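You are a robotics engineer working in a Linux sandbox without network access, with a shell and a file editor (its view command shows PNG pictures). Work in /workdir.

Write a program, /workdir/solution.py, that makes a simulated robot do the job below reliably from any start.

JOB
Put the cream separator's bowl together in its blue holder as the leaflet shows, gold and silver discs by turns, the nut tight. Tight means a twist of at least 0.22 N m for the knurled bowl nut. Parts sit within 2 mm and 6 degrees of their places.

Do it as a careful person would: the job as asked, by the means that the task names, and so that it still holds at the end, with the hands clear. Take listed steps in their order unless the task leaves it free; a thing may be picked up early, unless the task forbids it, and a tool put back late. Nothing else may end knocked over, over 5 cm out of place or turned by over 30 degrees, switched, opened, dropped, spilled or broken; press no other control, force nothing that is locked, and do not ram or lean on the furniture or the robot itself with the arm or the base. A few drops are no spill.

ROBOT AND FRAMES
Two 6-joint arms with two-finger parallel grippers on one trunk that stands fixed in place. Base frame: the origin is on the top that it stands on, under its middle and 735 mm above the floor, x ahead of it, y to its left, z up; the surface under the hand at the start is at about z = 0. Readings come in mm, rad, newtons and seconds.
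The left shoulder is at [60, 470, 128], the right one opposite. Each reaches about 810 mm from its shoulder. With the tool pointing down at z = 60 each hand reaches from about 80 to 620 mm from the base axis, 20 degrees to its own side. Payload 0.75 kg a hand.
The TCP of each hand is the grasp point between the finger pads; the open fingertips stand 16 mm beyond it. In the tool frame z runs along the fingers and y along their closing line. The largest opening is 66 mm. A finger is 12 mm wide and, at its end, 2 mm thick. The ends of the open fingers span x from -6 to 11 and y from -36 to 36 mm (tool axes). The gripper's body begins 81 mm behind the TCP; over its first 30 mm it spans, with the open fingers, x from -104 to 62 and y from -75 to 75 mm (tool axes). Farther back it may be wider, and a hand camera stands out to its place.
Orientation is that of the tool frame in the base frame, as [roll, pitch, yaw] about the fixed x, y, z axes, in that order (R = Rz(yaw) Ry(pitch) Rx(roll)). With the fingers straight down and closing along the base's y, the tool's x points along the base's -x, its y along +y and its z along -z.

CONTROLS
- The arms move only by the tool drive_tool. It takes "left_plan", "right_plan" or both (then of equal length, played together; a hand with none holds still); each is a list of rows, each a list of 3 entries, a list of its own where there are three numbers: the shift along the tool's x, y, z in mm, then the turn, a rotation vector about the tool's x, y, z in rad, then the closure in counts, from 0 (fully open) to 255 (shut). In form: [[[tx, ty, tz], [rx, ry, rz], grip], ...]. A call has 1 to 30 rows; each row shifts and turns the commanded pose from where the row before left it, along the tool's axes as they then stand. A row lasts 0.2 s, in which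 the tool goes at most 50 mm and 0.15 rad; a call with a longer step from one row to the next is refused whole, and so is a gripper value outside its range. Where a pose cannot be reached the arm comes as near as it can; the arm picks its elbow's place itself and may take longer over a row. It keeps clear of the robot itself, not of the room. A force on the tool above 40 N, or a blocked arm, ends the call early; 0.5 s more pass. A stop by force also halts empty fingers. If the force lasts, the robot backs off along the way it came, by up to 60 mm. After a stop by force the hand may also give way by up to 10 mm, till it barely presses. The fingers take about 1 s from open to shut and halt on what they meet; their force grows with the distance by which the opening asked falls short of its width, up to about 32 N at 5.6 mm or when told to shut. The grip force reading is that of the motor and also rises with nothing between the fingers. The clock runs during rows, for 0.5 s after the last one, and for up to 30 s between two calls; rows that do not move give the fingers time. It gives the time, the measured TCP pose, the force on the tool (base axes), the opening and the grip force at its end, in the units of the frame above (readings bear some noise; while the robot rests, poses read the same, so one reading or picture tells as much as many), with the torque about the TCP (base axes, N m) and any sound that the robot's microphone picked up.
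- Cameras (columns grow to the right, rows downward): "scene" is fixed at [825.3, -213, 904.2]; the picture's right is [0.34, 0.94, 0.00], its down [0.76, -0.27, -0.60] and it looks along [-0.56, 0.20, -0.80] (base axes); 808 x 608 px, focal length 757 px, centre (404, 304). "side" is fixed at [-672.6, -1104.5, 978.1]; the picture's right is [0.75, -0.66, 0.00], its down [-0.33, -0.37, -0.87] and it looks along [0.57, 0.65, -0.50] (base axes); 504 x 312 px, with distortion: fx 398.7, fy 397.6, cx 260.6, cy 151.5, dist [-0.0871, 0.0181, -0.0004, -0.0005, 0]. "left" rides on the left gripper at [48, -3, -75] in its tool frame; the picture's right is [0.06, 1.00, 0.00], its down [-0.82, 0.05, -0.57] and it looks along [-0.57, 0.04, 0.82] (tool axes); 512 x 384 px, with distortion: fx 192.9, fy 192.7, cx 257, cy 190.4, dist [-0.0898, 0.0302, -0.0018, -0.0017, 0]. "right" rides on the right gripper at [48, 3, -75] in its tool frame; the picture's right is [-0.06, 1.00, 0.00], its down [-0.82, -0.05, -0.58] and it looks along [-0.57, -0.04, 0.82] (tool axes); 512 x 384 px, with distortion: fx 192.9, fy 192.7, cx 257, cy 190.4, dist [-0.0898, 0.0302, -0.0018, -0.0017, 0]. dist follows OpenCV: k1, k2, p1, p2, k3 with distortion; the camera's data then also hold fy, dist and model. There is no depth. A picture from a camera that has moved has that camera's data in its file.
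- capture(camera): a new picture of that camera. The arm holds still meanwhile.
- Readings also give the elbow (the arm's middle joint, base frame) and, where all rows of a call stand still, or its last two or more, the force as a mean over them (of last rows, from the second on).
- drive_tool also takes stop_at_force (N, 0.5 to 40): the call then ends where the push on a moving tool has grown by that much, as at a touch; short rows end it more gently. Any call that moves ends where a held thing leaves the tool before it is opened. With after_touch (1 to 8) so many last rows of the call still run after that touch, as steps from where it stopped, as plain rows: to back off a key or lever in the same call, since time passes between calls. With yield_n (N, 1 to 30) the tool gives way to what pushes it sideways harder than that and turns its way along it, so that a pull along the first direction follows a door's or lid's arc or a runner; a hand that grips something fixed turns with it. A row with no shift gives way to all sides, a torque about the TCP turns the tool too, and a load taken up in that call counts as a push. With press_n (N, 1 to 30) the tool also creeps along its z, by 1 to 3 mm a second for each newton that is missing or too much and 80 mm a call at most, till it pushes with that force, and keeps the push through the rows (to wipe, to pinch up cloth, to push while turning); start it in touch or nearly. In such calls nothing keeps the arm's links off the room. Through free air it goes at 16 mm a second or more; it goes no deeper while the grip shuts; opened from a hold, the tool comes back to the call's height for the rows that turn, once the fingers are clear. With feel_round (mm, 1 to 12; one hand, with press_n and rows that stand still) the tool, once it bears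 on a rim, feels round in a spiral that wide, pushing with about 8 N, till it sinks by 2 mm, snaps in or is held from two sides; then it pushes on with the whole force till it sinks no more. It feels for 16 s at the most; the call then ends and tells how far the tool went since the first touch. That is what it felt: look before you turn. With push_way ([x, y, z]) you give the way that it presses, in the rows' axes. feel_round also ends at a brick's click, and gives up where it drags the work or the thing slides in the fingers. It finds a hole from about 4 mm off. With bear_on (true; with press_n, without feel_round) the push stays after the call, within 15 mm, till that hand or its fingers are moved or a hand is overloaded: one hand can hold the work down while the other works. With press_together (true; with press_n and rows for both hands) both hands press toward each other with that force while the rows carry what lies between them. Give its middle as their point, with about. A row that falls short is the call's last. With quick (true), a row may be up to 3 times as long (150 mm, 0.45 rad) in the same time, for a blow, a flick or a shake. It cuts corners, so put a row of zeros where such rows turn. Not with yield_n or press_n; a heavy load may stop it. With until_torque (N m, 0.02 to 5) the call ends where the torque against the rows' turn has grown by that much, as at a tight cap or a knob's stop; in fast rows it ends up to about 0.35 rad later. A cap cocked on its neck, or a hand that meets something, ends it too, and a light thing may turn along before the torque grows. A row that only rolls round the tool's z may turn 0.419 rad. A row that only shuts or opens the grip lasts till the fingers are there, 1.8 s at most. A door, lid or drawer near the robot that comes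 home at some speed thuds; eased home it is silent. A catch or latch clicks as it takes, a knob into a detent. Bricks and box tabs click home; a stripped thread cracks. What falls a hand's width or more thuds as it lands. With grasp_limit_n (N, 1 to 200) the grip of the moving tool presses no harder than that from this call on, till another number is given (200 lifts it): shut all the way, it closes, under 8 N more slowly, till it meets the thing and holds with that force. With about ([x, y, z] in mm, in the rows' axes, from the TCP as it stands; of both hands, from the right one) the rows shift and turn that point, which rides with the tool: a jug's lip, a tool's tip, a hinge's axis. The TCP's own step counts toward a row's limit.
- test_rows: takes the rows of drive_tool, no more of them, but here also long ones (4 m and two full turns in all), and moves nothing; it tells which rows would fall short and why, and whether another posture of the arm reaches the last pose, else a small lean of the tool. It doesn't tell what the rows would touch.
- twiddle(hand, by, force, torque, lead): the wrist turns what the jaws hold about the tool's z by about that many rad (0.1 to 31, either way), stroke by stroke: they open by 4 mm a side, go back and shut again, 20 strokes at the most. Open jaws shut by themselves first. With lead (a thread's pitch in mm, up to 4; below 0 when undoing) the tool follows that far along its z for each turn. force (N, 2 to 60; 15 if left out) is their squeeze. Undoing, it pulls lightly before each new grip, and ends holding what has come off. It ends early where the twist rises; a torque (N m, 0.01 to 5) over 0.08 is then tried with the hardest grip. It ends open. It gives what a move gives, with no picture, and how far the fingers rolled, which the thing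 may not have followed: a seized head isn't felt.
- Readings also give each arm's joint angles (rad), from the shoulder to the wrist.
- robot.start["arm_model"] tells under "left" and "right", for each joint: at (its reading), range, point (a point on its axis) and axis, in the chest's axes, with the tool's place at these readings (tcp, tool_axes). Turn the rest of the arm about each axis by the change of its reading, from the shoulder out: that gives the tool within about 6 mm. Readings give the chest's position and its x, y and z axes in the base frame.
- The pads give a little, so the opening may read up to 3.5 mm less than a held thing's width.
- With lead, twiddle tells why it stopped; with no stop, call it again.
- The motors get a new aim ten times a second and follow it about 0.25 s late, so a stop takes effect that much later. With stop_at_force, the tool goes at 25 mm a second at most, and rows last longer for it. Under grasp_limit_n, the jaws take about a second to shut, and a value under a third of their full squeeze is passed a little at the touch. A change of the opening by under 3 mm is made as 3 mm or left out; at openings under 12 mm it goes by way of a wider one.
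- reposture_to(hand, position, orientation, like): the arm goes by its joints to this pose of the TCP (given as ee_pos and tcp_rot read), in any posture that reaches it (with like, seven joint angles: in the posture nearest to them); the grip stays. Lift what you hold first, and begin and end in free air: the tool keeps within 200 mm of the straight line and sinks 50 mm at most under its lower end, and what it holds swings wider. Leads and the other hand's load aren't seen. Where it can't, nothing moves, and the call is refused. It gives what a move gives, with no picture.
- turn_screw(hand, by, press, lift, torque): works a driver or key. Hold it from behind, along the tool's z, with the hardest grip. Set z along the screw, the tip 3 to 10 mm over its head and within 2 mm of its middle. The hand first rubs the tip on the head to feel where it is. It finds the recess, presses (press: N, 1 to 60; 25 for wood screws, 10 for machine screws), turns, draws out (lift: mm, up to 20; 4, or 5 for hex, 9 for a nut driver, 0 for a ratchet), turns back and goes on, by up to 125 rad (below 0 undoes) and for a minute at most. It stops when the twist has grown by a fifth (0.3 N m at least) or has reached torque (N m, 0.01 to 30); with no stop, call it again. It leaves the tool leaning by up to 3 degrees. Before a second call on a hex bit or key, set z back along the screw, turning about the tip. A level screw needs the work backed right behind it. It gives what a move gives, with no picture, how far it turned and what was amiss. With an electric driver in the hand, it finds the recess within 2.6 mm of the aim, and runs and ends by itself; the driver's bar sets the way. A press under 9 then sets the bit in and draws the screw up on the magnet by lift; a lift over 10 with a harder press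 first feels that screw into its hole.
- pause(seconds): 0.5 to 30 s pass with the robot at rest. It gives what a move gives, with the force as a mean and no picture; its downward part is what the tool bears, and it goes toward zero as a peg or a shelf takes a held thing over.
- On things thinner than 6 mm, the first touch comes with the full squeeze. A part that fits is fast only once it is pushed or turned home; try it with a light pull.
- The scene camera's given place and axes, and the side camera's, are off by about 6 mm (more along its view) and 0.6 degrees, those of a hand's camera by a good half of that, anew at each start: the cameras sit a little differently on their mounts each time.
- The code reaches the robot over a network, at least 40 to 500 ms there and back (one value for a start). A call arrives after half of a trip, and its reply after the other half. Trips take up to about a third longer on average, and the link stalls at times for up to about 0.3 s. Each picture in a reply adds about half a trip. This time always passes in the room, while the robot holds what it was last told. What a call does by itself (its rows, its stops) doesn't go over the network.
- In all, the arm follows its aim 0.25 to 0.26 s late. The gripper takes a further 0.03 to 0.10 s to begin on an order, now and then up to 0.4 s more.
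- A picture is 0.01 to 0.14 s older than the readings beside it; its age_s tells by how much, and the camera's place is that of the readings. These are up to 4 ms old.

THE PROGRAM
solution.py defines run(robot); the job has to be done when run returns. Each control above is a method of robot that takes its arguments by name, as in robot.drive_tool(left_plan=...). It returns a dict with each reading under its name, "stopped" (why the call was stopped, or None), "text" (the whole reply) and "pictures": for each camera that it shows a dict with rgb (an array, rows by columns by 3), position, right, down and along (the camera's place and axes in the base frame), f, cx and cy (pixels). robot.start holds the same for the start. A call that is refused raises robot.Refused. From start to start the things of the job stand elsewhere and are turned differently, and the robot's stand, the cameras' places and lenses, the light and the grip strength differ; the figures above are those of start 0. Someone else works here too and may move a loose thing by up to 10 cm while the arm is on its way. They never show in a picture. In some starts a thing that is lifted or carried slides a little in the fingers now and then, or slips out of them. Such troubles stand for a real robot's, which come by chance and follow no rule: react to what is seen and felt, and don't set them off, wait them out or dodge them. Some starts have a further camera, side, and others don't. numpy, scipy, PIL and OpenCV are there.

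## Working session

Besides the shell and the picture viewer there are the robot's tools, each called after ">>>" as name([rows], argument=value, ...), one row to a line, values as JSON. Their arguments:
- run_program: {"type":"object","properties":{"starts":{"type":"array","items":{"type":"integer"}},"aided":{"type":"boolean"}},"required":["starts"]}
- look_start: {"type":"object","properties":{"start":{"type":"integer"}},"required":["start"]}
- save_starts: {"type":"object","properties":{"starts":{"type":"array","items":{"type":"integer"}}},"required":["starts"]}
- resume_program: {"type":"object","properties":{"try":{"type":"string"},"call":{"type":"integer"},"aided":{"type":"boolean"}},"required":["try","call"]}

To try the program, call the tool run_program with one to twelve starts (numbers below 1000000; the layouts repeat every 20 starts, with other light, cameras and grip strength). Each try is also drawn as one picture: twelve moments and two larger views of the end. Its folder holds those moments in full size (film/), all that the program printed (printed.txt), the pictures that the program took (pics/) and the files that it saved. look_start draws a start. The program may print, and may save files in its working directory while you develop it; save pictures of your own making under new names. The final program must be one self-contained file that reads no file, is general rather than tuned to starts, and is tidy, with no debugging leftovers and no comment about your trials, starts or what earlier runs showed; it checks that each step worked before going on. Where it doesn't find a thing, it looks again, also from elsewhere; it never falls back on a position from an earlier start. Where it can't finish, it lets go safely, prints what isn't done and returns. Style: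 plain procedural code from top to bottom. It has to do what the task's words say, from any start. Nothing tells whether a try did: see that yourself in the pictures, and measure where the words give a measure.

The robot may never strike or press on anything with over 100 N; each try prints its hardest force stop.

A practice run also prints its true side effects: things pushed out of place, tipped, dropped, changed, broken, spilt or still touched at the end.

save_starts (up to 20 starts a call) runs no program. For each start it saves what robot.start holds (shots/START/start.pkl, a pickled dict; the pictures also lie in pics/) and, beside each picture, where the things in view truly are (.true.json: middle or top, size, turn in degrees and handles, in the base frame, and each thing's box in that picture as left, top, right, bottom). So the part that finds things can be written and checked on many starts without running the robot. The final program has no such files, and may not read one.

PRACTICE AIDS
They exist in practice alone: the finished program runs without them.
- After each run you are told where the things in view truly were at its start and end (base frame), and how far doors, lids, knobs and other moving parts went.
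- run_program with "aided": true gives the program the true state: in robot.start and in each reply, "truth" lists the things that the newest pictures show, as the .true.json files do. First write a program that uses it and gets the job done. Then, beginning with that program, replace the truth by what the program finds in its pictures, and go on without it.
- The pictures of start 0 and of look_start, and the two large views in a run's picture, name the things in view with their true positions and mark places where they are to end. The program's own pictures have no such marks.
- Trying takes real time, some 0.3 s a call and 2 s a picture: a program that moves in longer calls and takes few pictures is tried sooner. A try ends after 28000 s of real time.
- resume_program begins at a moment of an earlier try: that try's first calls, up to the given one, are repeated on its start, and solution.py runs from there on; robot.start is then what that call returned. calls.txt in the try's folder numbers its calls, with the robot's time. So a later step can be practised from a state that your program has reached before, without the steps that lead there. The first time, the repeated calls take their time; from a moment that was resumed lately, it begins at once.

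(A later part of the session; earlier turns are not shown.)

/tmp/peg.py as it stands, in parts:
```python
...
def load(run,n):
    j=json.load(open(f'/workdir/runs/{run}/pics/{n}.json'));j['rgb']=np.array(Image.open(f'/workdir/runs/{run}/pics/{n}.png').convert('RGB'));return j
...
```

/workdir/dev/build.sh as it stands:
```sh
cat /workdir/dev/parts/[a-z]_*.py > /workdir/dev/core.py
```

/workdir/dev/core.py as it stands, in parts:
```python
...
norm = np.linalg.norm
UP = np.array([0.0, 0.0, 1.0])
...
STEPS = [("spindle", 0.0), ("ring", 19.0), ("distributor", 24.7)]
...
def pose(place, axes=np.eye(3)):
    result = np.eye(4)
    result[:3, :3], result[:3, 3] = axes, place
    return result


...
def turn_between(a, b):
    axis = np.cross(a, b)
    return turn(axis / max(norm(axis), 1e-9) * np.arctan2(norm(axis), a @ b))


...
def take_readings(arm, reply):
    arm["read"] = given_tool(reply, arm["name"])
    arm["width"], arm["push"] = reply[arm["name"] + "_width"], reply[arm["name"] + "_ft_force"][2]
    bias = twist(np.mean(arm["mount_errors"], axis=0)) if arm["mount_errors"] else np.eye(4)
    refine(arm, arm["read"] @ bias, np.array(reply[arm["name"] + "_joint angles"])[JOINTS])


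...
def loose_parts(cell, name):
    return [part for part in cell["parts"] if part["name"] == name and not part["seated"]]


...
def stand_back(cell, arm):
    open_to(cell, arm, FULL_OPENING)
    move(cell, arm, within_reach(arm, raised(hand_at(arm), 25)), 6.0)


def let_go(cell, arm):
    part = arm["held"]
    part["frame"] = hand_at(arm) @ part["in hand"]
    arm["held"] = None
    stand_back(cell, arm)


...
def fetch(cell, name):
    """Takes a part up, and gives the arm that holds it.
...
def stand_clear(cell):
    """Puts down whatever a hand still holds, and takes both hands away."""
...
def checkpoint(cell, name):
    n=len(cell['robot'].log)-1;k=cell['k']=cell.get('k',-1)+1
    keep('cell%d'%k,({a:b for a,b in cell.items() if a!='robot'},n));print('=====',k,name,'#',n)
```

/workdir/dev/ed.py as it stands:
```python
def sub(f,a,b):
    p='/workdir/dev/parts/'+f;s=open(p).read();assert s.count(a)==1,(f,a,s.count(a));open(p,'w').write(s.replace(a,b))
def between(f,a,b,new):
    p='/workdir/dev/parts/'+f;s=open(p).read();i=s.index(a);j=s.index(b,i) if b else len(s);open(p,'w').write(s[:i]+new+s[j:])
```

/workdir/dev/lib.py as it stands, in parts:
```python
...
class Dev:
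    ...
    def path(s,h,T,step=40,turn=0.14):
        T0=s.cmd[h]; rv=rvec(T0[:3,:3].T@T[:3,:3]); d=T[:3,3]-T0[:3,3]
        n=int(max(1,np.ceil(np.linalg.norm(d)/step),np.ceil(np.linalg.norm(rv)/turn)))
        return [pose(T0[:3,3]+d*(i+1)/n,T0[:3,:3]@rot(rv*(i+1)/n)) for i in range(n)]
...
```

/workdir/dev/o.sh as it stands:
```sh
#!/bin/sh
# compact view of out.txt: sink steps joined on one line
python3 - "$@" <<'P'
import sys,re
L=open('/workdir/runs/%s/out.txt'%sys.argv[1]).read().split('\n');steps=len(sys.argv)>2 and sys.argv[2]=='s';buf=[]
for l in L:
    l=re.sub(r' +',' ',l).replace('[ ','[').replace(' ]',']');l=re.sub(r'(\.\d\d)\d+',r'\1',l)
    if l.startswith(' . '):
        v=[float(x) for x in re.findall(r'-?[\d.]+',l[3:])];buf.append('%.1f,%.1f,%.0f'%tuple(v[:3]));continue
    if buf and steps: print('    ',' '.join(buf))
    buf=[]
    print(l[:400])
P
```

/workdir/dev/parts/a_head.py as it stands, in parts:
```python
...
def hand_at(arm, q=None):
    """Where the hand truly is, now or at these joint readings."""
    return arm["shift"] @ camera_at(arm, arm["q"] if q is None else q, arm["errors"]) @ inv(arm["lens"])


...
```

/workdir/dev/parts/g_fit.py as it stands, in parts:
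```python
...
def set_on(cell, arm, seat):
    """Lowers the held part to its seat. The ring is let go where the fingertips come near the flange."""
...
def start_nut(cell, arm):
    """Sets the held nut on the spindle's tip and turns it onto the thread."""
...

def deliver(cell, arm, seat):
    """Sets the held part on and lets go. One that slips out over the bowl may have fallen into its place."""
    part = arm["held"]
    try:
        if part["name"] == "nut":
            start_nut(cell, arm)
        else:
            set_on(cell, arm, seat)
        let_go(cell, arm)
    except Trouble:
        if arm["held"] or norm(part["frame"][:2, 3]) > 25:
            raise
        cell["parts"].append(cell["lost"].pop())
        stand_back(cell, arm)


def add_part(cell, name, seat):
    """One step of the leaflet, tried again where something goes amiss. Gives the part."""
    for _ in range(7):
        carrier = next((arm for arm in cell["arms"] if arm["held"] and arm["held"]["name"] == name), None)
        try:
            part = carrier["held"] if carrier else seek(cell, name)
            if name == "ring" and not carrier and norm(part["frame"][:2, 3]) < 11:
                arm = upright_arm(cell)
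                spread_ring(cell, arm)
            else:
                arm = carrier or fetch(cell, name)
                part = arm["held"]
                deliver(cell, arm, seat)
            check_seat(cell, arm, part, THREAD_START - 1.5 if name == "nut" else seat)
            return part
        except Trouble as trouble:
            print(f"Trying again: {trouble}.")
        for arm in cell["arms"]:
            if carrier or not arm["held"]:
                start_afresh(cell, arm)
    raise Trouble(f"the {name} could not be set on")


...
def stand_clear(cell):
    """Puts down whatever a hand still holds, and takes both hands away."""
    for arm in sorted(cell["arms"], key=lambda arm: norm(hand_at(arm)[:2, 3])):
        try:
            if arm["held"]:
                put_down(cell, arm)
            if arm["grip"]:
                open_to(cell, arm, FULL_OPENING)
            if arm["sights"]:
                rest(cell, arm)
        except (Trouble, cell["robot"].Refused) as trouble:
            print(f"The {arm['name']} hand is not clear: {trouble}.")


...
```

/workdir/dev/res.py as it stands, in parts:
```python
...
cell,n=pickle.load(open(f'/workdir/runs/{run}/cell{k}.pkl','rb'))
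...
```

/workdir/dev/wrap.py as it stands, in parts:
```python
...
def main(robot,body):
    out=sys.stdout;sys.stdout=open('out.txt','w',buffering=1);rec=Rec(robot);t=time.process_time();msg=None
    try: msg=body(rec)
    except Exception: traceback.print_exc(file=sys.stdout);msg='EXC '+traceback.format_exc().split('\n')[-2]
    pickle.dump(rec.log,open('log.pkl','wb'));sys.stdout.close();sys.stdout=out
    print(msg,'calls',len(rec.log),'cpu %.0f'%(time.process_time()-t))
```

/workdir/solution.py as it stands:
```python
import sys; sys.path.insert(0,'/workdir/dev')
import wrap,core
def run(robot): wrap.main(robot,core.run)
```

```bash
cd /workdir; cat dev/parts/c_motion.py; cat dev/wrap.py; cat dev/final.py
```

```text
# ---------------------------------------------------------------- room for the hand

def skin(kind):
    corners = np.array(PROFILES[kind], float)
    rims = np.vstack([np.linspace(a, b, 2 + int(norm(b - a) / 8)) for a, b in zip(corners, corners[1:])])
    foot = [rectangle(FOOT_HALF, FOOT_HALF, FOOT_CHAMFER / 2, 6.0)] if kind == "spindle" else []
    return np.vstack([circle(radius, height)[::2] for radius, height in rims] + foot)[:, :3]


def things_in(cell, without=None):
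    return [(part["kind"], part["frame"]) for part in cell["parts"] if part is not without]


def is_over(fixture, place, margin=0.0):
    return np.all(np.abs(place[:2] - fixture[:2]) < np.maximum(fixture[2:4], 10) + margin)


def obstacles(cell, without=None):
    """Points on the trunk and on all that the board bears, but for one part and the fixture that it stands on."""
    points = [rectangle(*block, 6.0)[:, :3] for block in HOLDER_BLOCKS]
    trunk = cell["arms"][0]["stand"]
    points += [carry(trunk, rectangle(TRUNK_HALF, TRUNK_HALF, z, 30.0)[:, :3]) for z in range(30, 300, 40)]
    for fixture in FIXTURES:
        if without is None or without["frame"][2, 3] > 30 or not is_over(fixture, without["frame"][:3, 3]):
            points.append(rectangle(*fixture[2:], 6.0)[:, :3] + [*fixture[:2], 0])
    return np.vstack(points + [carry(frame, skin(kind)) for kind, frame in things_in(cell, without)])


def hand_boxes(width):
    fingers = [np.sort(finger_points(FINGER_BOXES, width, side), axis=1) for side in (-1, 1)]
    return np.vstack(fingers + [BODY_BOXES])


def hand_corners(hand, width):
    return carry(hand, np.vstack([grid(*box.T) for box in hand_boxes(width)]))


def floor_under(points, margin=0.0):
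    """The height of the table, the board or the holder under each point; each is taken smaller by the margin."""
    heights = BOARD_TOP * np.all(np.abs(points[:, :2] - BOARD_MIDDLE) < BOARD_HALF - margin, axis=1)
    for half_x, half_y, top in HOLDER_BLOCKS:
        heights[np.all(np.abs(points[:, :2]) + margin < [half_x, half_y], axis=1)] = top
    return heights


def floor_gap(points, margin=0.0):
    return (points[:, 2] - floor_under(points, margin)).min()


def room_for(hand, width, points):
    """How far the hand at this pose is from the points and from the leaflet."""
    boxes, points = hand_boxes(width)[:, :, None], carry(inv(hand), points)
    gaps = np.maximum(np.maximum(boxes[:, 0] - points, points - boxes[:, 1]), 0)
    x, y, z = hand_corners(hand, width).T
    to_leaflet = np.maximum(LEAFLET_FOOT + LEAFLET_SLOPE * z - x, np.abs(y) - LEAFLET_HALF)
    return min(norm(gaps, axis=2).min(), to_leaflet.min())


# ---------------------------------------------------------------- moving

def play(cell, arm, rows, **options):
    """Runs rows, and sees that they ran as meant and that the hand still has its load. Gives the last reply."""
    for first in range(0, len(rows), 30):
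        before = hand_at(arm)
        reply = cell["robot"].drive_tool(**{arm["name"] + "_plan": rows[first:first + 30]}, **options)
        take_readings(arm, reply)
        if reply["stopped"]:
            take_readings(arm, cell["robot"].pause(seconds=1.5))
            arm["lag"] = np.zeros(6)
        part = arm["held"]
        if part and arm["width"] < 0.72 * part["grip"][1]:
            part["frame"], arm["held"] = (hand_at(arm) if reply["stopped"] else before) @ part["in hand"], None
            raise forget(cell, part, "is not in the hand")
        if reply["stopped"] and not ("until_torque" in options and "torque" in reply["stopped"]):
            raise Trouble(f"the {arm['name']} hand was stopped")
    return reply


def drive(cell, arm, path, pace):
    """Moves through these joint angles, leading each joint by the play that its friction gives it."""
    lag, aims = arm["lag"], [arm["q"] + arm["lag"]]
    for before, after in zip([arm["q"]] + path, path):
        lag = np.where(np.abs(after - before) > JOINT_STILL, np.sign(after - before) * arm["play"], lag)
        aims.append(after + lag)
    frames = [forward(arm, q)[0] for q in aims]
    steps = np.array([twist_of(inv(a) @ b) for a, b in zip(frames, frames[1:])])
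    lengths = np.r_[0, np.cumsum(np.maximum(norm(steps[:, :3], axis=1) / pace, norm(steps[:, 3:], axis=1) / 0.13))]
    count = int(np.ceil(lengths[-1] + min(2, lengths[-1]) + 1e-6))
    shares = np.minimum(np.minimum(np.arange(count, 0, -1), np.arange(1, count + 1)), 3)
    marks = np.r_[0, np.cumsum(shares)] / shares.sum() * lengths[-1]
    frames = [forward(arm, q)[0] for q in np.array([np.interp(marks, lengths, q) for q in np.transpose(aims)]).T]
    steps = [twist_of(inv(a) @ b).tolist() for a, b in zip(frames, frames[1:])]
    rows = [[step[:3], step[3:], arm["grip"]] for step in steps + [[0.0] * 6]]
    play(cell, arm, rows)
    arm["lag"] = np.clip(aims[-1] - arm["q"], -arm["play"], arm["play"])


def ease(cell, arm, shift, pace=4.0):
    """Shifts the hand without turning it, which the arm does more smoothly. Learns the first joint's play."""
    q, lag, play_now = arm["q"], arm["lag"], arm["play"][0]
    goal = joints_for(arm, pose(shift) @ hand_at(arm), q)
    if goal is None:
        raise Trouble(f"the {arm['name']} hand cannot reach its goal")
    swing = goal[0] - q[0]
    lead = np.sign(swing) * play_now - lag[0] if abs(swing) > 2 * JOINT_STILL[0] else 0.0
    step = carry(inv(forward(arm, q)[0]), forward(arm, goal + lead * np.eye(6)[0])[0][:3, 3])
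    aim = inverse(arm, forward(arm, q + lag)[0] @ pose(step), q)
    count = 1 + int(norm(step) / pace)
    rows = [[(step / count).tolist(), [0, 0, 0], arm["grip"]]] * count + [[[0, 0, 0], [0, 0, 0], arm["grip"]]]
    if aim is None:
        raise Trouble(f"the {arm['name']} hand cannot reach its goal")
    play(cell, arm, rows)
    arm["lag"] = aim - arm["q"]
    behind, moved = np.sign(swing) * arm["lag"][0], np.sign(swing) * (arm["q"][0] - q[0])
    if lead and (moved > 0.001 or behind > play_now):
        if abs(lead) > play_now:
            arm["play"][0] = np.clip(play_now + 0.4 * (behind - play_now), 0.002, 0.01)
        arm["lag"][0] = np.sign(swing) * arm["play"][0]
    arm["lag"][0] = np.clip(arm["lag"][0], -arm["play"][0], arm["play"][0])


def drop_if_stuck(arm, shift):
    """How far a shift lowers the hand if the shoulder, having to turn back for it, stays where it is."""
    jacobian = forward(arm, arm["q"])[1]
    change = np.linalg.lstsq(jacobian, np.r_[shift, 0, 0, 0], rcond=None)[0]
    change[1] *= change[1] * arm["lag"][1] > 0
    return -jacobian[2] @ change


def sink(cell, arm, way_to_goal, up=UP, stride=3.0, slack=0.2, give=10.0):
    """Comes down a line in short steps and steers as it goes, till it is there or something holds the hand up.

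    The arm's joints keep turning one way all the while, so their friction does not throw the hand aside.
    """
    gains, least_push = [], arm["push"]
    while len(gains) < 60:
        way, before = way_to_goal(), hand_at(arm)[:3, 3]
        depth = -way @ up
        if depth < 0.7:
            return
        step, aside = min(depth, stride), way + depth * up
        aside *= 0.8 * max(0, 1 - slack / (norm(aside) + 1e-9))
        outward = turn(heading_to(arm, before) * UP) @ [1.0, 0, 0]
        excess = aside @ outward - np.clip(aside @ outward, -0.5 * step, 0.35 * step)
        shift = aside - excess * outward - step * up
        share = max(0.5, min(1, min(depth + 0.7, 1.5 * stride) / max(drop_if_stuck(arm, shift), 1e-6)))
        ease(cell, arm, share * shift, 2.0)
        gains.append((share * step, (before - hand_at(arm)[:3, 3]) @ up))
        asked, made = np.sum(gains[-6:], axis=0)
        least_push = min(least_push, arm["push"])
        bears = arm["push"] > least_push + 10 and gains[-1][1] < 0.4 * gains[-1][0]
        note("   .", way_to_goal(), arm["push"] - least_push, share)
        if bears or asked - made > give or (len(gains) > 5 and made < 0.5):
            return


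def straight(arm, start, goal, q):
    """Joint angles along a straight line, the hand turning the way that its wrist allows."""
    rolls = [wrapped(heading_of(end) - heading_to(arm, end[:3, 3])) for end in (start, goal)]
    first, last = [heading_to(arm, end[:3, 3]) + roll for end, roll in zip((start, goal), rolls)]
    lean = turn(-first * UP) @ start[:3, :3]
    change = turn_of(lean.T @ turn(-last * UP) @ goal[:3, :3])
    count = 1 + int(max(norm(goal[:3, 3] - start[:3, 3]) / 8, abs(last - first) / 0.05, norm(change) / 0.05))
    path = []
    for t in np.arange(1, count + 1) / count:
        axes = turn((first + t * (last - first)) * UP) @ lean @ turn(t * change)
        q = joints_for(arm, pose(start[:3, 3] + t * (goal[:3, 3] - start[:3, 3]), axes), q)
        if q is None:
            return None
        path.append(q)
    return path


def path_through(arm, frames):
    path = [arm["q"]]
    for start, goal in zip([hand_at(arm)] + frames, frames):
        piece = straight(arm, start, goal, path[-1])
        if piece is None:
            return None
        path += piece
    return path[1:]


def move(cell, arm, goal, pace=20.0):
    path = path_through(arm, [goal])
    if path is None:
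        raise Trouble(f"the {arm['name']} hand cannot reach its goal")
    drive(cell, arm, path, pace)


def lowest_point(arm, hand):
    points = [hand_corners(hand, arm["width"])]
    if arm["held"]:
        points.append(carry(hand @ arm["held"]["in hand"], skin(arm["held"]["kind"])))
    return np.vstack(points)[:, 2].min()


def within_reach(arm, hand):
    """The pose itself, or else the nearest one toward the shoulder that the arm reaches."""
    inward = turn(heading_to(arm, hand[:3, 3]) * UP) @ [-1.0, 0, 0]
    for back in range(0, 200, 10):
        if posture_for(arm, raised(pose(back * inward) @ hand, 4)) is not None:
            return pose(back * inward) @ hand
    return hand


def above(arm, hand):
    """The pose over this one from which the hand and its load pass over everything."""
    return within_reach(arm, raised(hand, max(0, TRAVEL_HEIGHT - lowest_point(arm, hand))))


def route(arm, goal):
    """The joint angles up, across and down to the goal, or None if there is no such way."""
    corners = [above(arm, hand_at(arm)), above(arm, goal), goal]
    return path_through(arm, corners) or path_through(arm, [corners[0], above(arm, rest_pose(arm))] + corners[1:])


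def travel(cell, arm, goal):
    path = route(arm, goal)
    if path is None:
        raise Trouble(f"the {arm['name']} hand has no way to its goal")
    drive(cell, arm, path, 28.0 if arm["held"] else 45.0)


def rest_pose(arm):
    shoulder = shoulder_of(arm)
    place = np.array([shoulder[0] + 230, shoulder[1] - np.sign(shoulder[1]) * 60, 220])
    return pose(place, hand_axes(heading_to(arm, place), 0.0))


def rest(cell, arm):
    if norm(hand_at(arm)[:3, 3] - rest_pose(arm)[:3, 3]) > 30:
        travel(cell, arm, rest_pose(arm))


def open_to(cell, arm, width, **options):
    """Moves the fingers. The joints are slackened first, or the fingers' shake would let them slip on."""
    q, lag = arm["q"], arm["lag"]
    change = -0.7 * np.r_[lag[:3], 0, -lag[1] - lag[2], 0]
    step = carry(inv(forward(arm, q + lag)[0]), forward(arm, q + lag + change)[0][:3, 3])
    rows = [[(step / 2).tolist(), [0, 0, 0], arm["grip"]]] * 2 + [[[0, 0, 0], [0, 0, 0], arm["grip"]]]
    arm["grip"] = int(np.clip(round(255 * (1 - width / FULL_OPENING)), 0, 255))
    play(cell, arm, rows + [[[0, 0, 0], [0, 0, 0], arm["grip"]]] * 3, **options)
    arm["lag"] = np.clip(lag + change + q - arm["q"], -arm["play"], arm["play"])
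    note("  shake", forward(arm, arm["q"])[0][:3, 3] - forward(arm, q)[0][:3, 3], lag[:3] * 1000, arm["width"])
"""Development wrapper: records every call, silences stdout."""
import sys,pickle,time,traceback,copy
sys.path.insert(0,'/workdir/dev')
import numpy as np
np.set_printoptions(precision=2,suppress=True,linewidth=200)
def strip(r):
    r=dict(r)
    if r.get('pictures'): r['pictures']={c:{k:v for k,v in p.items() if k!='rgb'} for c,p in r['pictures'].items()}
    return r
class Rec:
    def __init__(s,robot): s._r=robot;s.start=robot.start;s.Refused=robot.Refused;s.log=[('start',{},strip(robot.start))]
    def __getattr__(s,name):
        f=getattr(s._r,name)
        def call(**kw):
            try: r=f(**kw)
            except s.Refused as e: s.log.append((name,kw,{'refused':str(e)}));print('REFUSED',e);raise
            s.log.append((name,kw,strip(r)))
            if r.get('stopped'):print('#%d STOPPED'%(len(s.log)-1),r['stopped'])
            if name!='capture':
                for line in r['text'].split('\n'):
                    if 'sound' in line.lower() or 'heard' in line.lower():print('#%d'%(len(s.log)-1),line)
            return r
        return call
def main(robot,body):
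    out=sys.stdout;sys.stdout=open('out.txt','w',buffering=1);rec=Rec(robot);t=time.process_time();msg=None
    try: msg=body(rec)
    except Exception: traceback.print_exc(file=sys.stdout);msg='EXC '+traceback.format_exc().split('\n')[-2]
    pickle.dump(rec.log,open('log.pkl','wb'));sys.stdout.close();sys.stdout=out
    print(msg,'calls',len(rec.log),'cpu %.0f'%(time.process_time()-t))
"""Writes the standalone solution.py from the parts, without the development lines, and checks it."""
import glob,re,ast,builtins
text=''.join(open(f).read() for f in sorted(glob.glob('/workdir/dev/parts/[a-y]_*.py')))
drop=re.compile(r'^\s*(note\(|truth\(cell\)|checkpoint\(|change = twist_of\(inv\(hand\)|if support < 0\.75 .*note\()')
lines=[l for l in text.split('\n') if not drop.match(l)]
text='\n'.join(lines).rstrip()+'\n';open('/workdir/solution.py','w').write(text)
tree=ast.parse(text)
loads={n.id for n in ast.walk(tree) if isinstance(n,ast.Name) and isinstance(n.ctx,ast.Load)}
top=[n.name for n in tree.body if isinstance(n,(ast.FunctionDef,ast.ClassDef))]+[m.id for n in tree.body if isinstance(n,ast.Assign) for t in n.targets for m in ast.walk(t) if isinstance(m,ast.Name)]
print('unused',[n for n in top if n not in loads],'twice',{n for n in top if top.count(n)>1})
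for f in tree.body:
    if isinstance(f,ast.FunctionDef):
        names=[n for n in ast.walk(f) if isinstance(n,ast.Name)]
        stored={n.id for n in names if isinstance(n.ctx,ast.Store)}|{a.arg for a in ast.walk(f) if isinstance(a,ast.arg)}|{g.name for g in ast.walk(f) if isinstance(g,(ast.FunctionDef,ast.ExceptHandler)) and g is not f}
        used={n.id for n in names if isinstance(n.ctx,ast.Load)}
        bad=used-stored-set(top)-set(dir(builtins))-{'cv2','np','Rotation'};idle=stored-used-{'_',None};shadow=stored&set(top)
        if bad or idle or shadow: print(f.name,'undefined',bad,'idle',idle,'shadows',shadow)
print(len(lines),'lines; long:',[i+1 for i,l in enumerate(lines) if len(l)>120])
```

```bash
cd /workdir/dev && python3 - <<'P'
from ed import *
f='parts/g_fit.py'
s=open(f).read()
a=s.index('def deliver(cell, arm, seat):'); b=s.index('def add_part(')
s=s[:a]+'''def nearest_arms(cell):
    return sorted(cell["arms"], key=lambda arm: norm(hand_at(arm)[:2, 3]))


def deliver(cell, carrier, name, seat):
    """Fetches a part, sets it on and lets go. Gives the arm and the part.

    One that goes missing over the bowl may have fallen into its place, so it is given as if it had been set on.
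    """
    try:
        arm = carrier or fetch(cell, name)
        part = arm["held"]
        if name == "nut":
            start_nut(cell, arm)
        else:
            set_on(cell, arm, seat)
        let_go(cell, arm)
    except Trouble:
        if not cell["lost"] or cell["lost"][-1]["name"] != name or norm(cell["lost"][-1]["frame"][:2, 3]) > 25:
            raise
        arm, part = nearest_arms(cell)[0], cell["lost"].pop()
        cell["parts"].append(part)
        stand_back(cell, arm)
    return arm, part


'''+s[b:]
old='''                arm = carrier or fetch(cell, name)
                part = arm["held"]
                deliver(cell, arm, seat)
'''
assert old in s
s=s.replace(old,'''                arm, part = deliver(cell, carrier, name, seat)
''')
old='''    for arm in sorted(cell["arms"], key=lambda arm: norm(hand_at(arm)[:2, 3])):
'''
assert old in s
s=s.replace(old,'''    for arm in nearest_arms(cell):
''')
open(f,'w').write(s)
P
cd /workdir; sh dev/build.sh; python3 dev/res.py 046_start172 7 9; cat solution.py
```

```text
046_start172 378
import sys; sys.path.insert(0,'/workdir/dev')
import wrap,pickle
from core import *
def body(robot):
    cell,n=pickle.load(open('/workdir/runs/046_start172/cell7.pkl','rb'));cell['robot']=robot;cell['k']=7-1;cell['n0']=378
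    for j,p in enumerate([p for p in cell['parts'] if p['seated']]):
        if p['kind']!='nut': p['frame']=raised(cell['axis'],min([s for m,s in STEPS if m==p['name']],key=lambda s:abs(s+28-p['frame'][2,3])))
    part=[p for p in cell['parts'] if p['name']=='nut'];part=part and part[0];seat=STEPS[-1][1]
    try:
        for name,seat in STEPS[7:9]:
            checkpoint(cell,name);part=add_part(cell,name,seat)
        if False: checkpoint(cell,'tighten');print('TIGHT',tighten(cell,part,seat))
    except Trouble as t: print('Stopped',t)
    stand_clear(cell)
def run(robot): wrap.main(robot,body)
```

>>> resume_program(try="046_start172", call=378)

```text
start 172: the program ran to its end; ended at 678 s after 93 calls; force stops 0; side effects: none; picture: runs/047_start172/film.png
truly, at the start (base frame, mm): bowl spindle middle [365.0, -139.0, 64.0], turned -29.0 degrees; sealing ring middle [415.0, -260.0, 22.0], turned -90.0 degrees; milk distributor middle [436.0, -439.0, 36.0], turned -72.0 degrees; pipped disc middle [340.0, 270.0, 32.0], turned -90.0 degrees; plain disc middle [250.0, 185.0, 32.0], turned -90.0 degrees; pipped disc middle [250.0, 355.0, 32.0], turned -90.0 degrees; plain disc middle [340.0, 185.0, 32.0], turned -90.0 degrees; pipped disc middle [430.0, 270.0, 32.0], turned -90.0 degrees; plain disc middle [340.0, 355.0, 32.0], turned -90.0 degrees; pipped disc middle [430.0, 185.0, 32.0], turned -90.0 degrees; plain disc middle [250.0, 270.0, 32.0], turned -90.0 degrees; necked top disc middle [430.0, 355.0, 39.0], turned -90.0 degrees; bowl hood middle [226.0, -157.0, 46.0], turned -43.0 degrees; knurled bowl nut middle [293.0, -333.0, 18.0], turned 87.0 degrees; separator bowl holder middle [335.0, 15.0, 24.0], turned -90.0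 degrees; separator parts board middle [345.0, 15.0, 20.0], turned -90.0 degrees
truly, at the end (base frame, mm): bowl spindle middle [335.0, 14.0, 83.0], turned 0.0 degrees; sealing ring middle [335.0, 15.0, 50.0], turned -119.0 degrees; milk distributor middle [335.0, 15.0, 83.0], turned -23.0 degrees; pipped disc middle [335.0, 16.0, 73.0], turned -115.0 degrees; plain disc middle [335.0, 16.0, 77.0], turned -94.0 degrees; pipped disc middle [250.0, 355.0, 32.0], turned -90.0 degrees; plain disc middle [335.0, 15.0, 68.0], turned -104.0 degrees; pipped disc middle [334.0, 16.0, 82.0], turned -112.0 degrees; plain disc middle [340.0, 355.0, 32.0], turned -90.0 degrees; pipped disc middle [334.0, 16.0, 64.0], turned -113.0 degrees; plain disc middle [335.0, 15.0, 86.0], turned -103.0 degrees; necked top disc middle [430.0, 355.0, 39.0], turned -90.0 degrees; bowl hood middle [226.0, -157.0, 46.0], turned -43.0 degrees; knurled bowl nut middle [293.0, -333.0, 18.0], turned 87.0 degrees; separator parts board middle [345.0, 15.0, 20.0], turned -90.0 degrees; separator bowl holder middle [335.0, 15.0, 24.0], turned -90.0 degrees
None calls 94 cpu 3
```

```bash
cd /workdir; sh dev/o.sh 047_start172
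```

```text
===== 7 gold disc # 0
pick gold disc left -0.58 0.16 [94.84 255.2 26.33] 0.0
 shake [-0.5 -0.1 -0.2] [5.35 5.3 0.65] 57.7
 near [-0.92 -0.02 -0.4]
 at [0.69 -0.49 0.53]
 shake [-0.1 -0. -0.3] [1.6 1.17 0.32] 49.0
 down 85.5 [-0.35 -0.31 0.71] 0.01
 down 77.5 [-0.13 -0.75 0.11] 0.01
 down 68.5 [0.36 -0.06 0.58] 0.01
 down 48.58 [-0.44 1. -0.51] 0.02
 shake [-1.1 1. -0.69] [-3.98 2.5 13.36] 66.0
sits True gold disc [-0.03 -0.87 -0.04] 0.0 0.93
===== 8 silver disc # 42
pick silver disc left -0.78 0.16 [-85.33 255.22 26.6] 0.0
 shake [-0.7 0.7 -0.4] [-4.46 8.53 7.68] 57.7
 near [-0.7 -0.24 -0.15]
 at [0.31 -0.64 0.25]
 shake [-0.2 0.4 -0.2] [-1.65 1.27 2.61] 47.6
 down 85.5 [0.72 0.26 0.12] 0.00
 down 77.5 [-0.76 0.12 1.05] 0.00
 down 68.5 [-0.54 -0.49 -0.64] 0.00
 down 53.05 [-1.28 1.48 -0.8] 0.02
 shake [-2.1 4. -0.69] [4.8 10.06 23.41] 65.8
sits True silver disc [-0.01 0.35 0.21] 0.0 0.86
```

```bash
cd /workdir; python3 - <<'P'
import pickle,numpy as np
L=pickle.load(open('runs/046_start172/log.pkl','rb'))
for i in range(415,490):
    n,kw,r=L[i]
    if n=='capture': print(i,'capture',kw); continue
    print(i,n,np.round(r['left_ee_pos']),r['left_width'])
P
cat dev/res2.py
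```

```text
415 drive_tool [337.  18.  97.] 42.8
416 drive_tool [337.  18.  92.] 40.7
417 drive_tool [337.  18.  92.] 40.7
418 drive_tool [338.  17.  92.] 40.7
419 drive_tool [335.  22.  91.] 65.8
420 drive_tool [335.  21. 116.] 65.8
421 capture {'camera': 'left'}
422 drive_tool [308.  68. 196.] 65.8
423 capture {'camera': 'left'}
424 drive_tool [314.  63. 165.] 65.8
425 capture {'camera': 'left'}
426 drive_tool [278. 113. 155.] 65.8
427 capture {'camera': 'left'}
428 drive_tool [312.  57. 151.] 65.8
429 capture {'camera': 'left'}
430 drive_tool [354.  32. 144.] 65.8
431 capture {'camera': 'left'}
432 drive_tool [346.  27. 133.] 65.8
433 capture {'camera': 'left'}
434 drive_tool [347.  25. 132.] 65.8
435 drive_tool [346.  26. 125.] 65.8
436 drive_tool [344.  24. 123.] 65.8
437 drive_tool [342.  26. 114.] 65.8
438 drive_tool [341.  24. 114.] 65.8
439 drive_tool [342.  22. 113.] 65.8
440 drive_tool [340.  22. 107.] 65.8
441 drive_tool [340.  22. 107.] 65.8
442 drive_tool [340.  22. 107.] 65.8
443 drive_tool [339.  22. 111.] 58.4
444 drive_tool [339.  22. 111.] 66.0
445 drive_tool [352.  32. 144.] 66.0
446 drive_tool [363.  43. 184.] 66.0
447 drive_tool [351.  32. 144.] 66.0
448 capture {'camera': 'left'}
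449 drive_tool [348.  30. 139.] 66.0
450 drive_tool [346.  28. 137.] 66.0
451 drive_tool [348.  29. 132.] 66.0
452 drive_tool [347.  30. 126.] 66.0
453 drive_tool [346.  28. 125.] 66.0
454 drive_tool [345.  26. 122.] 66.0
455 drive_tool [343.  26. 118.] 66.0
456 drive_tool [342.  25. 113.] 66.0
457 drive_tool [340.  23. 111.] 66.0
458 drive_tool [339.  21. 107.] 66.0
459 drive_tool [336.  24. 106.] 57.0
460 drive_tool [337.  24. 108.] 66.0
461 drive_tool [351.  32. 147.] 66.0
462 drive_tool [365.  44. 187.] 66.0
463 drive_tool [351.  32. 137.] 66.0
464 capture {'camera': 'left'}
465 drive_tool [290.  95. 199.] 66.0
466 capture {'camera': 'left'}
467 drive_tool [308.  25. 199.] 66.0
468 capture {'camera': 'left'}
469 drive_tool [334.  15. 197.] 66.0
470 capture {'camera': 'left'}
471 drive_tool [346.  46. 186.] 66.0
472 capture {'camera': 'left'}
473 drive_tool [256. 359.  84.] 66.0
474 capture {'camera': 'left'}
475 drive_tool [255. 359.  61.] 66.0
476 capture {'camera': 'left'}
477 drive_tool [254. 359.  57.] 66.0
478 drive_tool [254. 359.  53.] 66.0
479 drive_tool [254. 360.  48.] 66.0
480 drive_tool [255. 359.  44.] 66.0
481 drive_tool [254. 359.  41.] 66.0
482 drive_tool [253. 359.  38.] 66.0
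483 drive_tool [252. 359.  38.] 57.7
484 drive_tool [252. 359.  38.] 49.0
485 drive_tool [253. 360.  65.] 49.0
486 capture {'camera': 'left'}
487 drive_tool [336.  19. 173.] 49.0
488 capture {'camera': 'left'}
489 drive_tool [336.  16. 151.] 49.0
"""python3 dev/res2.py RUN K X Y [END]: resumes RUN just after the injected drop of step K, the part lost near X, Y"""
import sys,pickle
run,k,x,y=sys.argv[1],int(sys.argv[2]),float(sys.argv[3]),float(sys.argv[4]);end=int(sys.argv[5]) if len(sys.argv)>5 else k+1
sys.path.insert(0,'/workdir/dev')
cell,n=pickle.load(open(f'/workdir/runs/{run}/cell{k}.pkl','rb'))
L=pickle.load(open(f'/workdir/runs/{run}/log.pkl','rb'))
n=next(i for i in range(n,len(L)) if L[i][1].get('camera')=='scene')-1
open('/workdir/solution.py','w').write(f'''import sys; sys.path.insert(0,'/workdir/dev')
import wrap,pickle
from core import *
def body(robot):
    cell,n=pickle.load(open('/workdir/runs/{run}/cell{k}.pkl','rb'));cell['robot']=robot;cell['k']={k}-1;cell['n0']={n}
    for arm in cell['arms']:
        take_readings(arm,robot.start);arm['lag']=np.zeros(6)
        if arm['width']<50: arm['grip']=255;open_to(cell,arm,66.)
    part=min(loose_parts(cell,STEPS[{k}][0]),key=lambda p:norm(p['frame'][:2,3]));part['frame']=pose([{x},{y},30.]);forget(cell,part,'')
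    for p in loose_parts(cell,part['name']): p['name']='x '+p['name']
    import core
    missing=core.missing_names
    core.missing_names=lambda cell,kind:[part['name']] if not loose_parts(cell,part['name']) else []
    try:
        for name,seat in STEPS[{k}:{end}]:
            checkpoint(cell,name);add_part(cell,name,seat)
    except Failure as t: print('Stopped',t)
    core.missing_names=missing
    stand_clear(cell)
def run(robot): wrap.main(robot,body)
''')
print(run,n)
```

```bash
cd /workdir; cat > solution.py <<'P'
import sys; sys.path.insert(0,'/workdir/dev')
import wrap,pickle
from core import *
def body(robot):
    cell,n=pickle.load(open('/workdir/runs/046_start172/cell7.pkl','rb'));cell['robot']=robot;cell['k']=6;cell['n0']=463
    for arm in cell['arms']:
        take_readings(arm,robot.start);arm['lag']=np.zeros(6)
    part=min(loose_parts(cell,'gold disc'),key=lambda p:norm(p['frame'][:2,3]-[95,255]))
    ax=np.array([.29,.22,.93]);part['frame']=pose([-2.13,-1.63,97.96],turn_between(UP,ax/norm(ax)))
    try:
        for name,seat in STEPS[7:9]:
            checkpoint(cell,name);add_part(cell,name,seat)
    except Failure as t: print('Stopped',t)
    stand_clear(cell)
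def run(robot): wrap.main(robot,body)
P
```

```text
(no output)
```

>>> resume_program(try="046_start172", call=463)

```text
start 172: the program ran to its end; ended at 751 s after 51 calls; force stops 0; side effects: none; picture: runs/048_start172/film.png
truly, at the start (base frame, mm): bowl spindle middle [365.0, -139.0, 64.0], turned -29.0 degrees; sealing ring middle [415.0, -260.0, 22.0], turned -90.0 degrees; milk distributor middle [436.0, -439.0, 36.0], turned -72.0 degrees; pipped disc middle [340.0, 270.0, 32.0], turned -90.0 degrees; plain disc middle [250.0, 185.0, 32.0], turned -90.0 degrees; pipped disc middle [250.0, 355.0, 32.0], turned -90.0 degrees; plain disc middle [340.0, 185.0, 32.0], turned -90.0 degrees; pipped disc middle [430.0, 270.0, 32.0], turned -90.0 degrees; plain disc middle [340.0, 355.0, 32.0], turned -90.0 degrees; pipped disc middle [430.0, 185.0, 32.0], turned -90.0 degrees; plain disc middle [250.0, 270.0, 32.0], turned -90.0 degrees; necked top disc middle [430.0, 355.0, 39.0], turned -90.0 degrees; bowl hood middle [226.0, -157.0, 46.0], turned -43.0 degrees; knurled bowl nut middle [293.0, -333.0, 18.0], turned 87.0 degrees; separator bowl holder middle [335.0, 15.0, 24.0], turned -90.0 degrees; separator parts board middle [345.0, 15.0, 20.0], turned -90.0 degrees
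truly, at the end (base frame, mm): bowl spindle middle [335.0, 15.0, 83.0], turned 0.0 degrees; sealing ring middle [335.0, 16.0, 50.0], turned -120.0 degrees; milk distributor middle [336.0, 15.0, 83.0], turned -14.0 degrees; pipped disc middle [335.0, 15.0, 73.0], turned -107.0 degrees; plain disc middle [335.0, 15.0, 77.0], turned -83.0 degrees; pipped disc middle [250.0, 355.0, 32.0], turned -90.0 degrees; plain disc middle [335.0, 15.0, 68.0], turned -95.0 degrees; pipped disc middle [336.0, 15.0, 82.0], turned -103.0 degrees; plain disc middle [340.0, 355.0, 32.0], turned -90.0 degrees; pipped disc middle [335.0, 15.0, 64.0], turned -104.0 degrees; plain disc middle [336.0, 15.0, 86.0], turned -104.0 degrees; necked top disc middle [430.0, 355.0, 39.0], turned -90.0 degrees; bowl hood middle [226.0, -157.0, 46.0], turned -43.0 degrees; knurled bowl nut middle [293.0, -333.0, 18.0], turned 87.0 degrees; separator parts board middle [345.0, 15.0, 20.0], turned -90.0 degrees; separator bowl holder middle [335.0, 15.0, 24.0], turned -90.0 degrees
None calls 52 cpu 3
```

```bash
cd /workdir; sh dev/o.sh 048_start172
```

```text
===== 7 gold disc # 0
 shake [-0.58 -1.36 -1.11] [5.12 1.5 2.14] 66.0
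sits True gold disc [1.3 0.53 -0.81] 0.0 0.91
===== 8 silver disc # 7
pick silver disc left -0.78 0.16 [-85.32 255.19 26.59] 0.0
 shake [-0.4 0.9 -0.6] [5.12 3.75 0.25] 57.7
 near [-1.48 -0.81 -0.29]
 at [0.45 -1.57 0.5]
 shake [0.2 0.1 -0.] [1.24 -0.84 0.14] 47.6
 down 85.5 [0.27 -0.34 -0.68] 0.00
 down 77.5 [-0.05 -0.12 0.49] 0.00
 down 68.5 [-0.08 -0.73 -0.63] 0.00
 down 53.05 [-1.38 0.31 -0.61] 0.02
 shake [-1.6 1.6 -1.29] [6.51 9.04 17.67] 65.8
sits True silver disc [0.84 -0.06 0.42] 0.0 0.84
```

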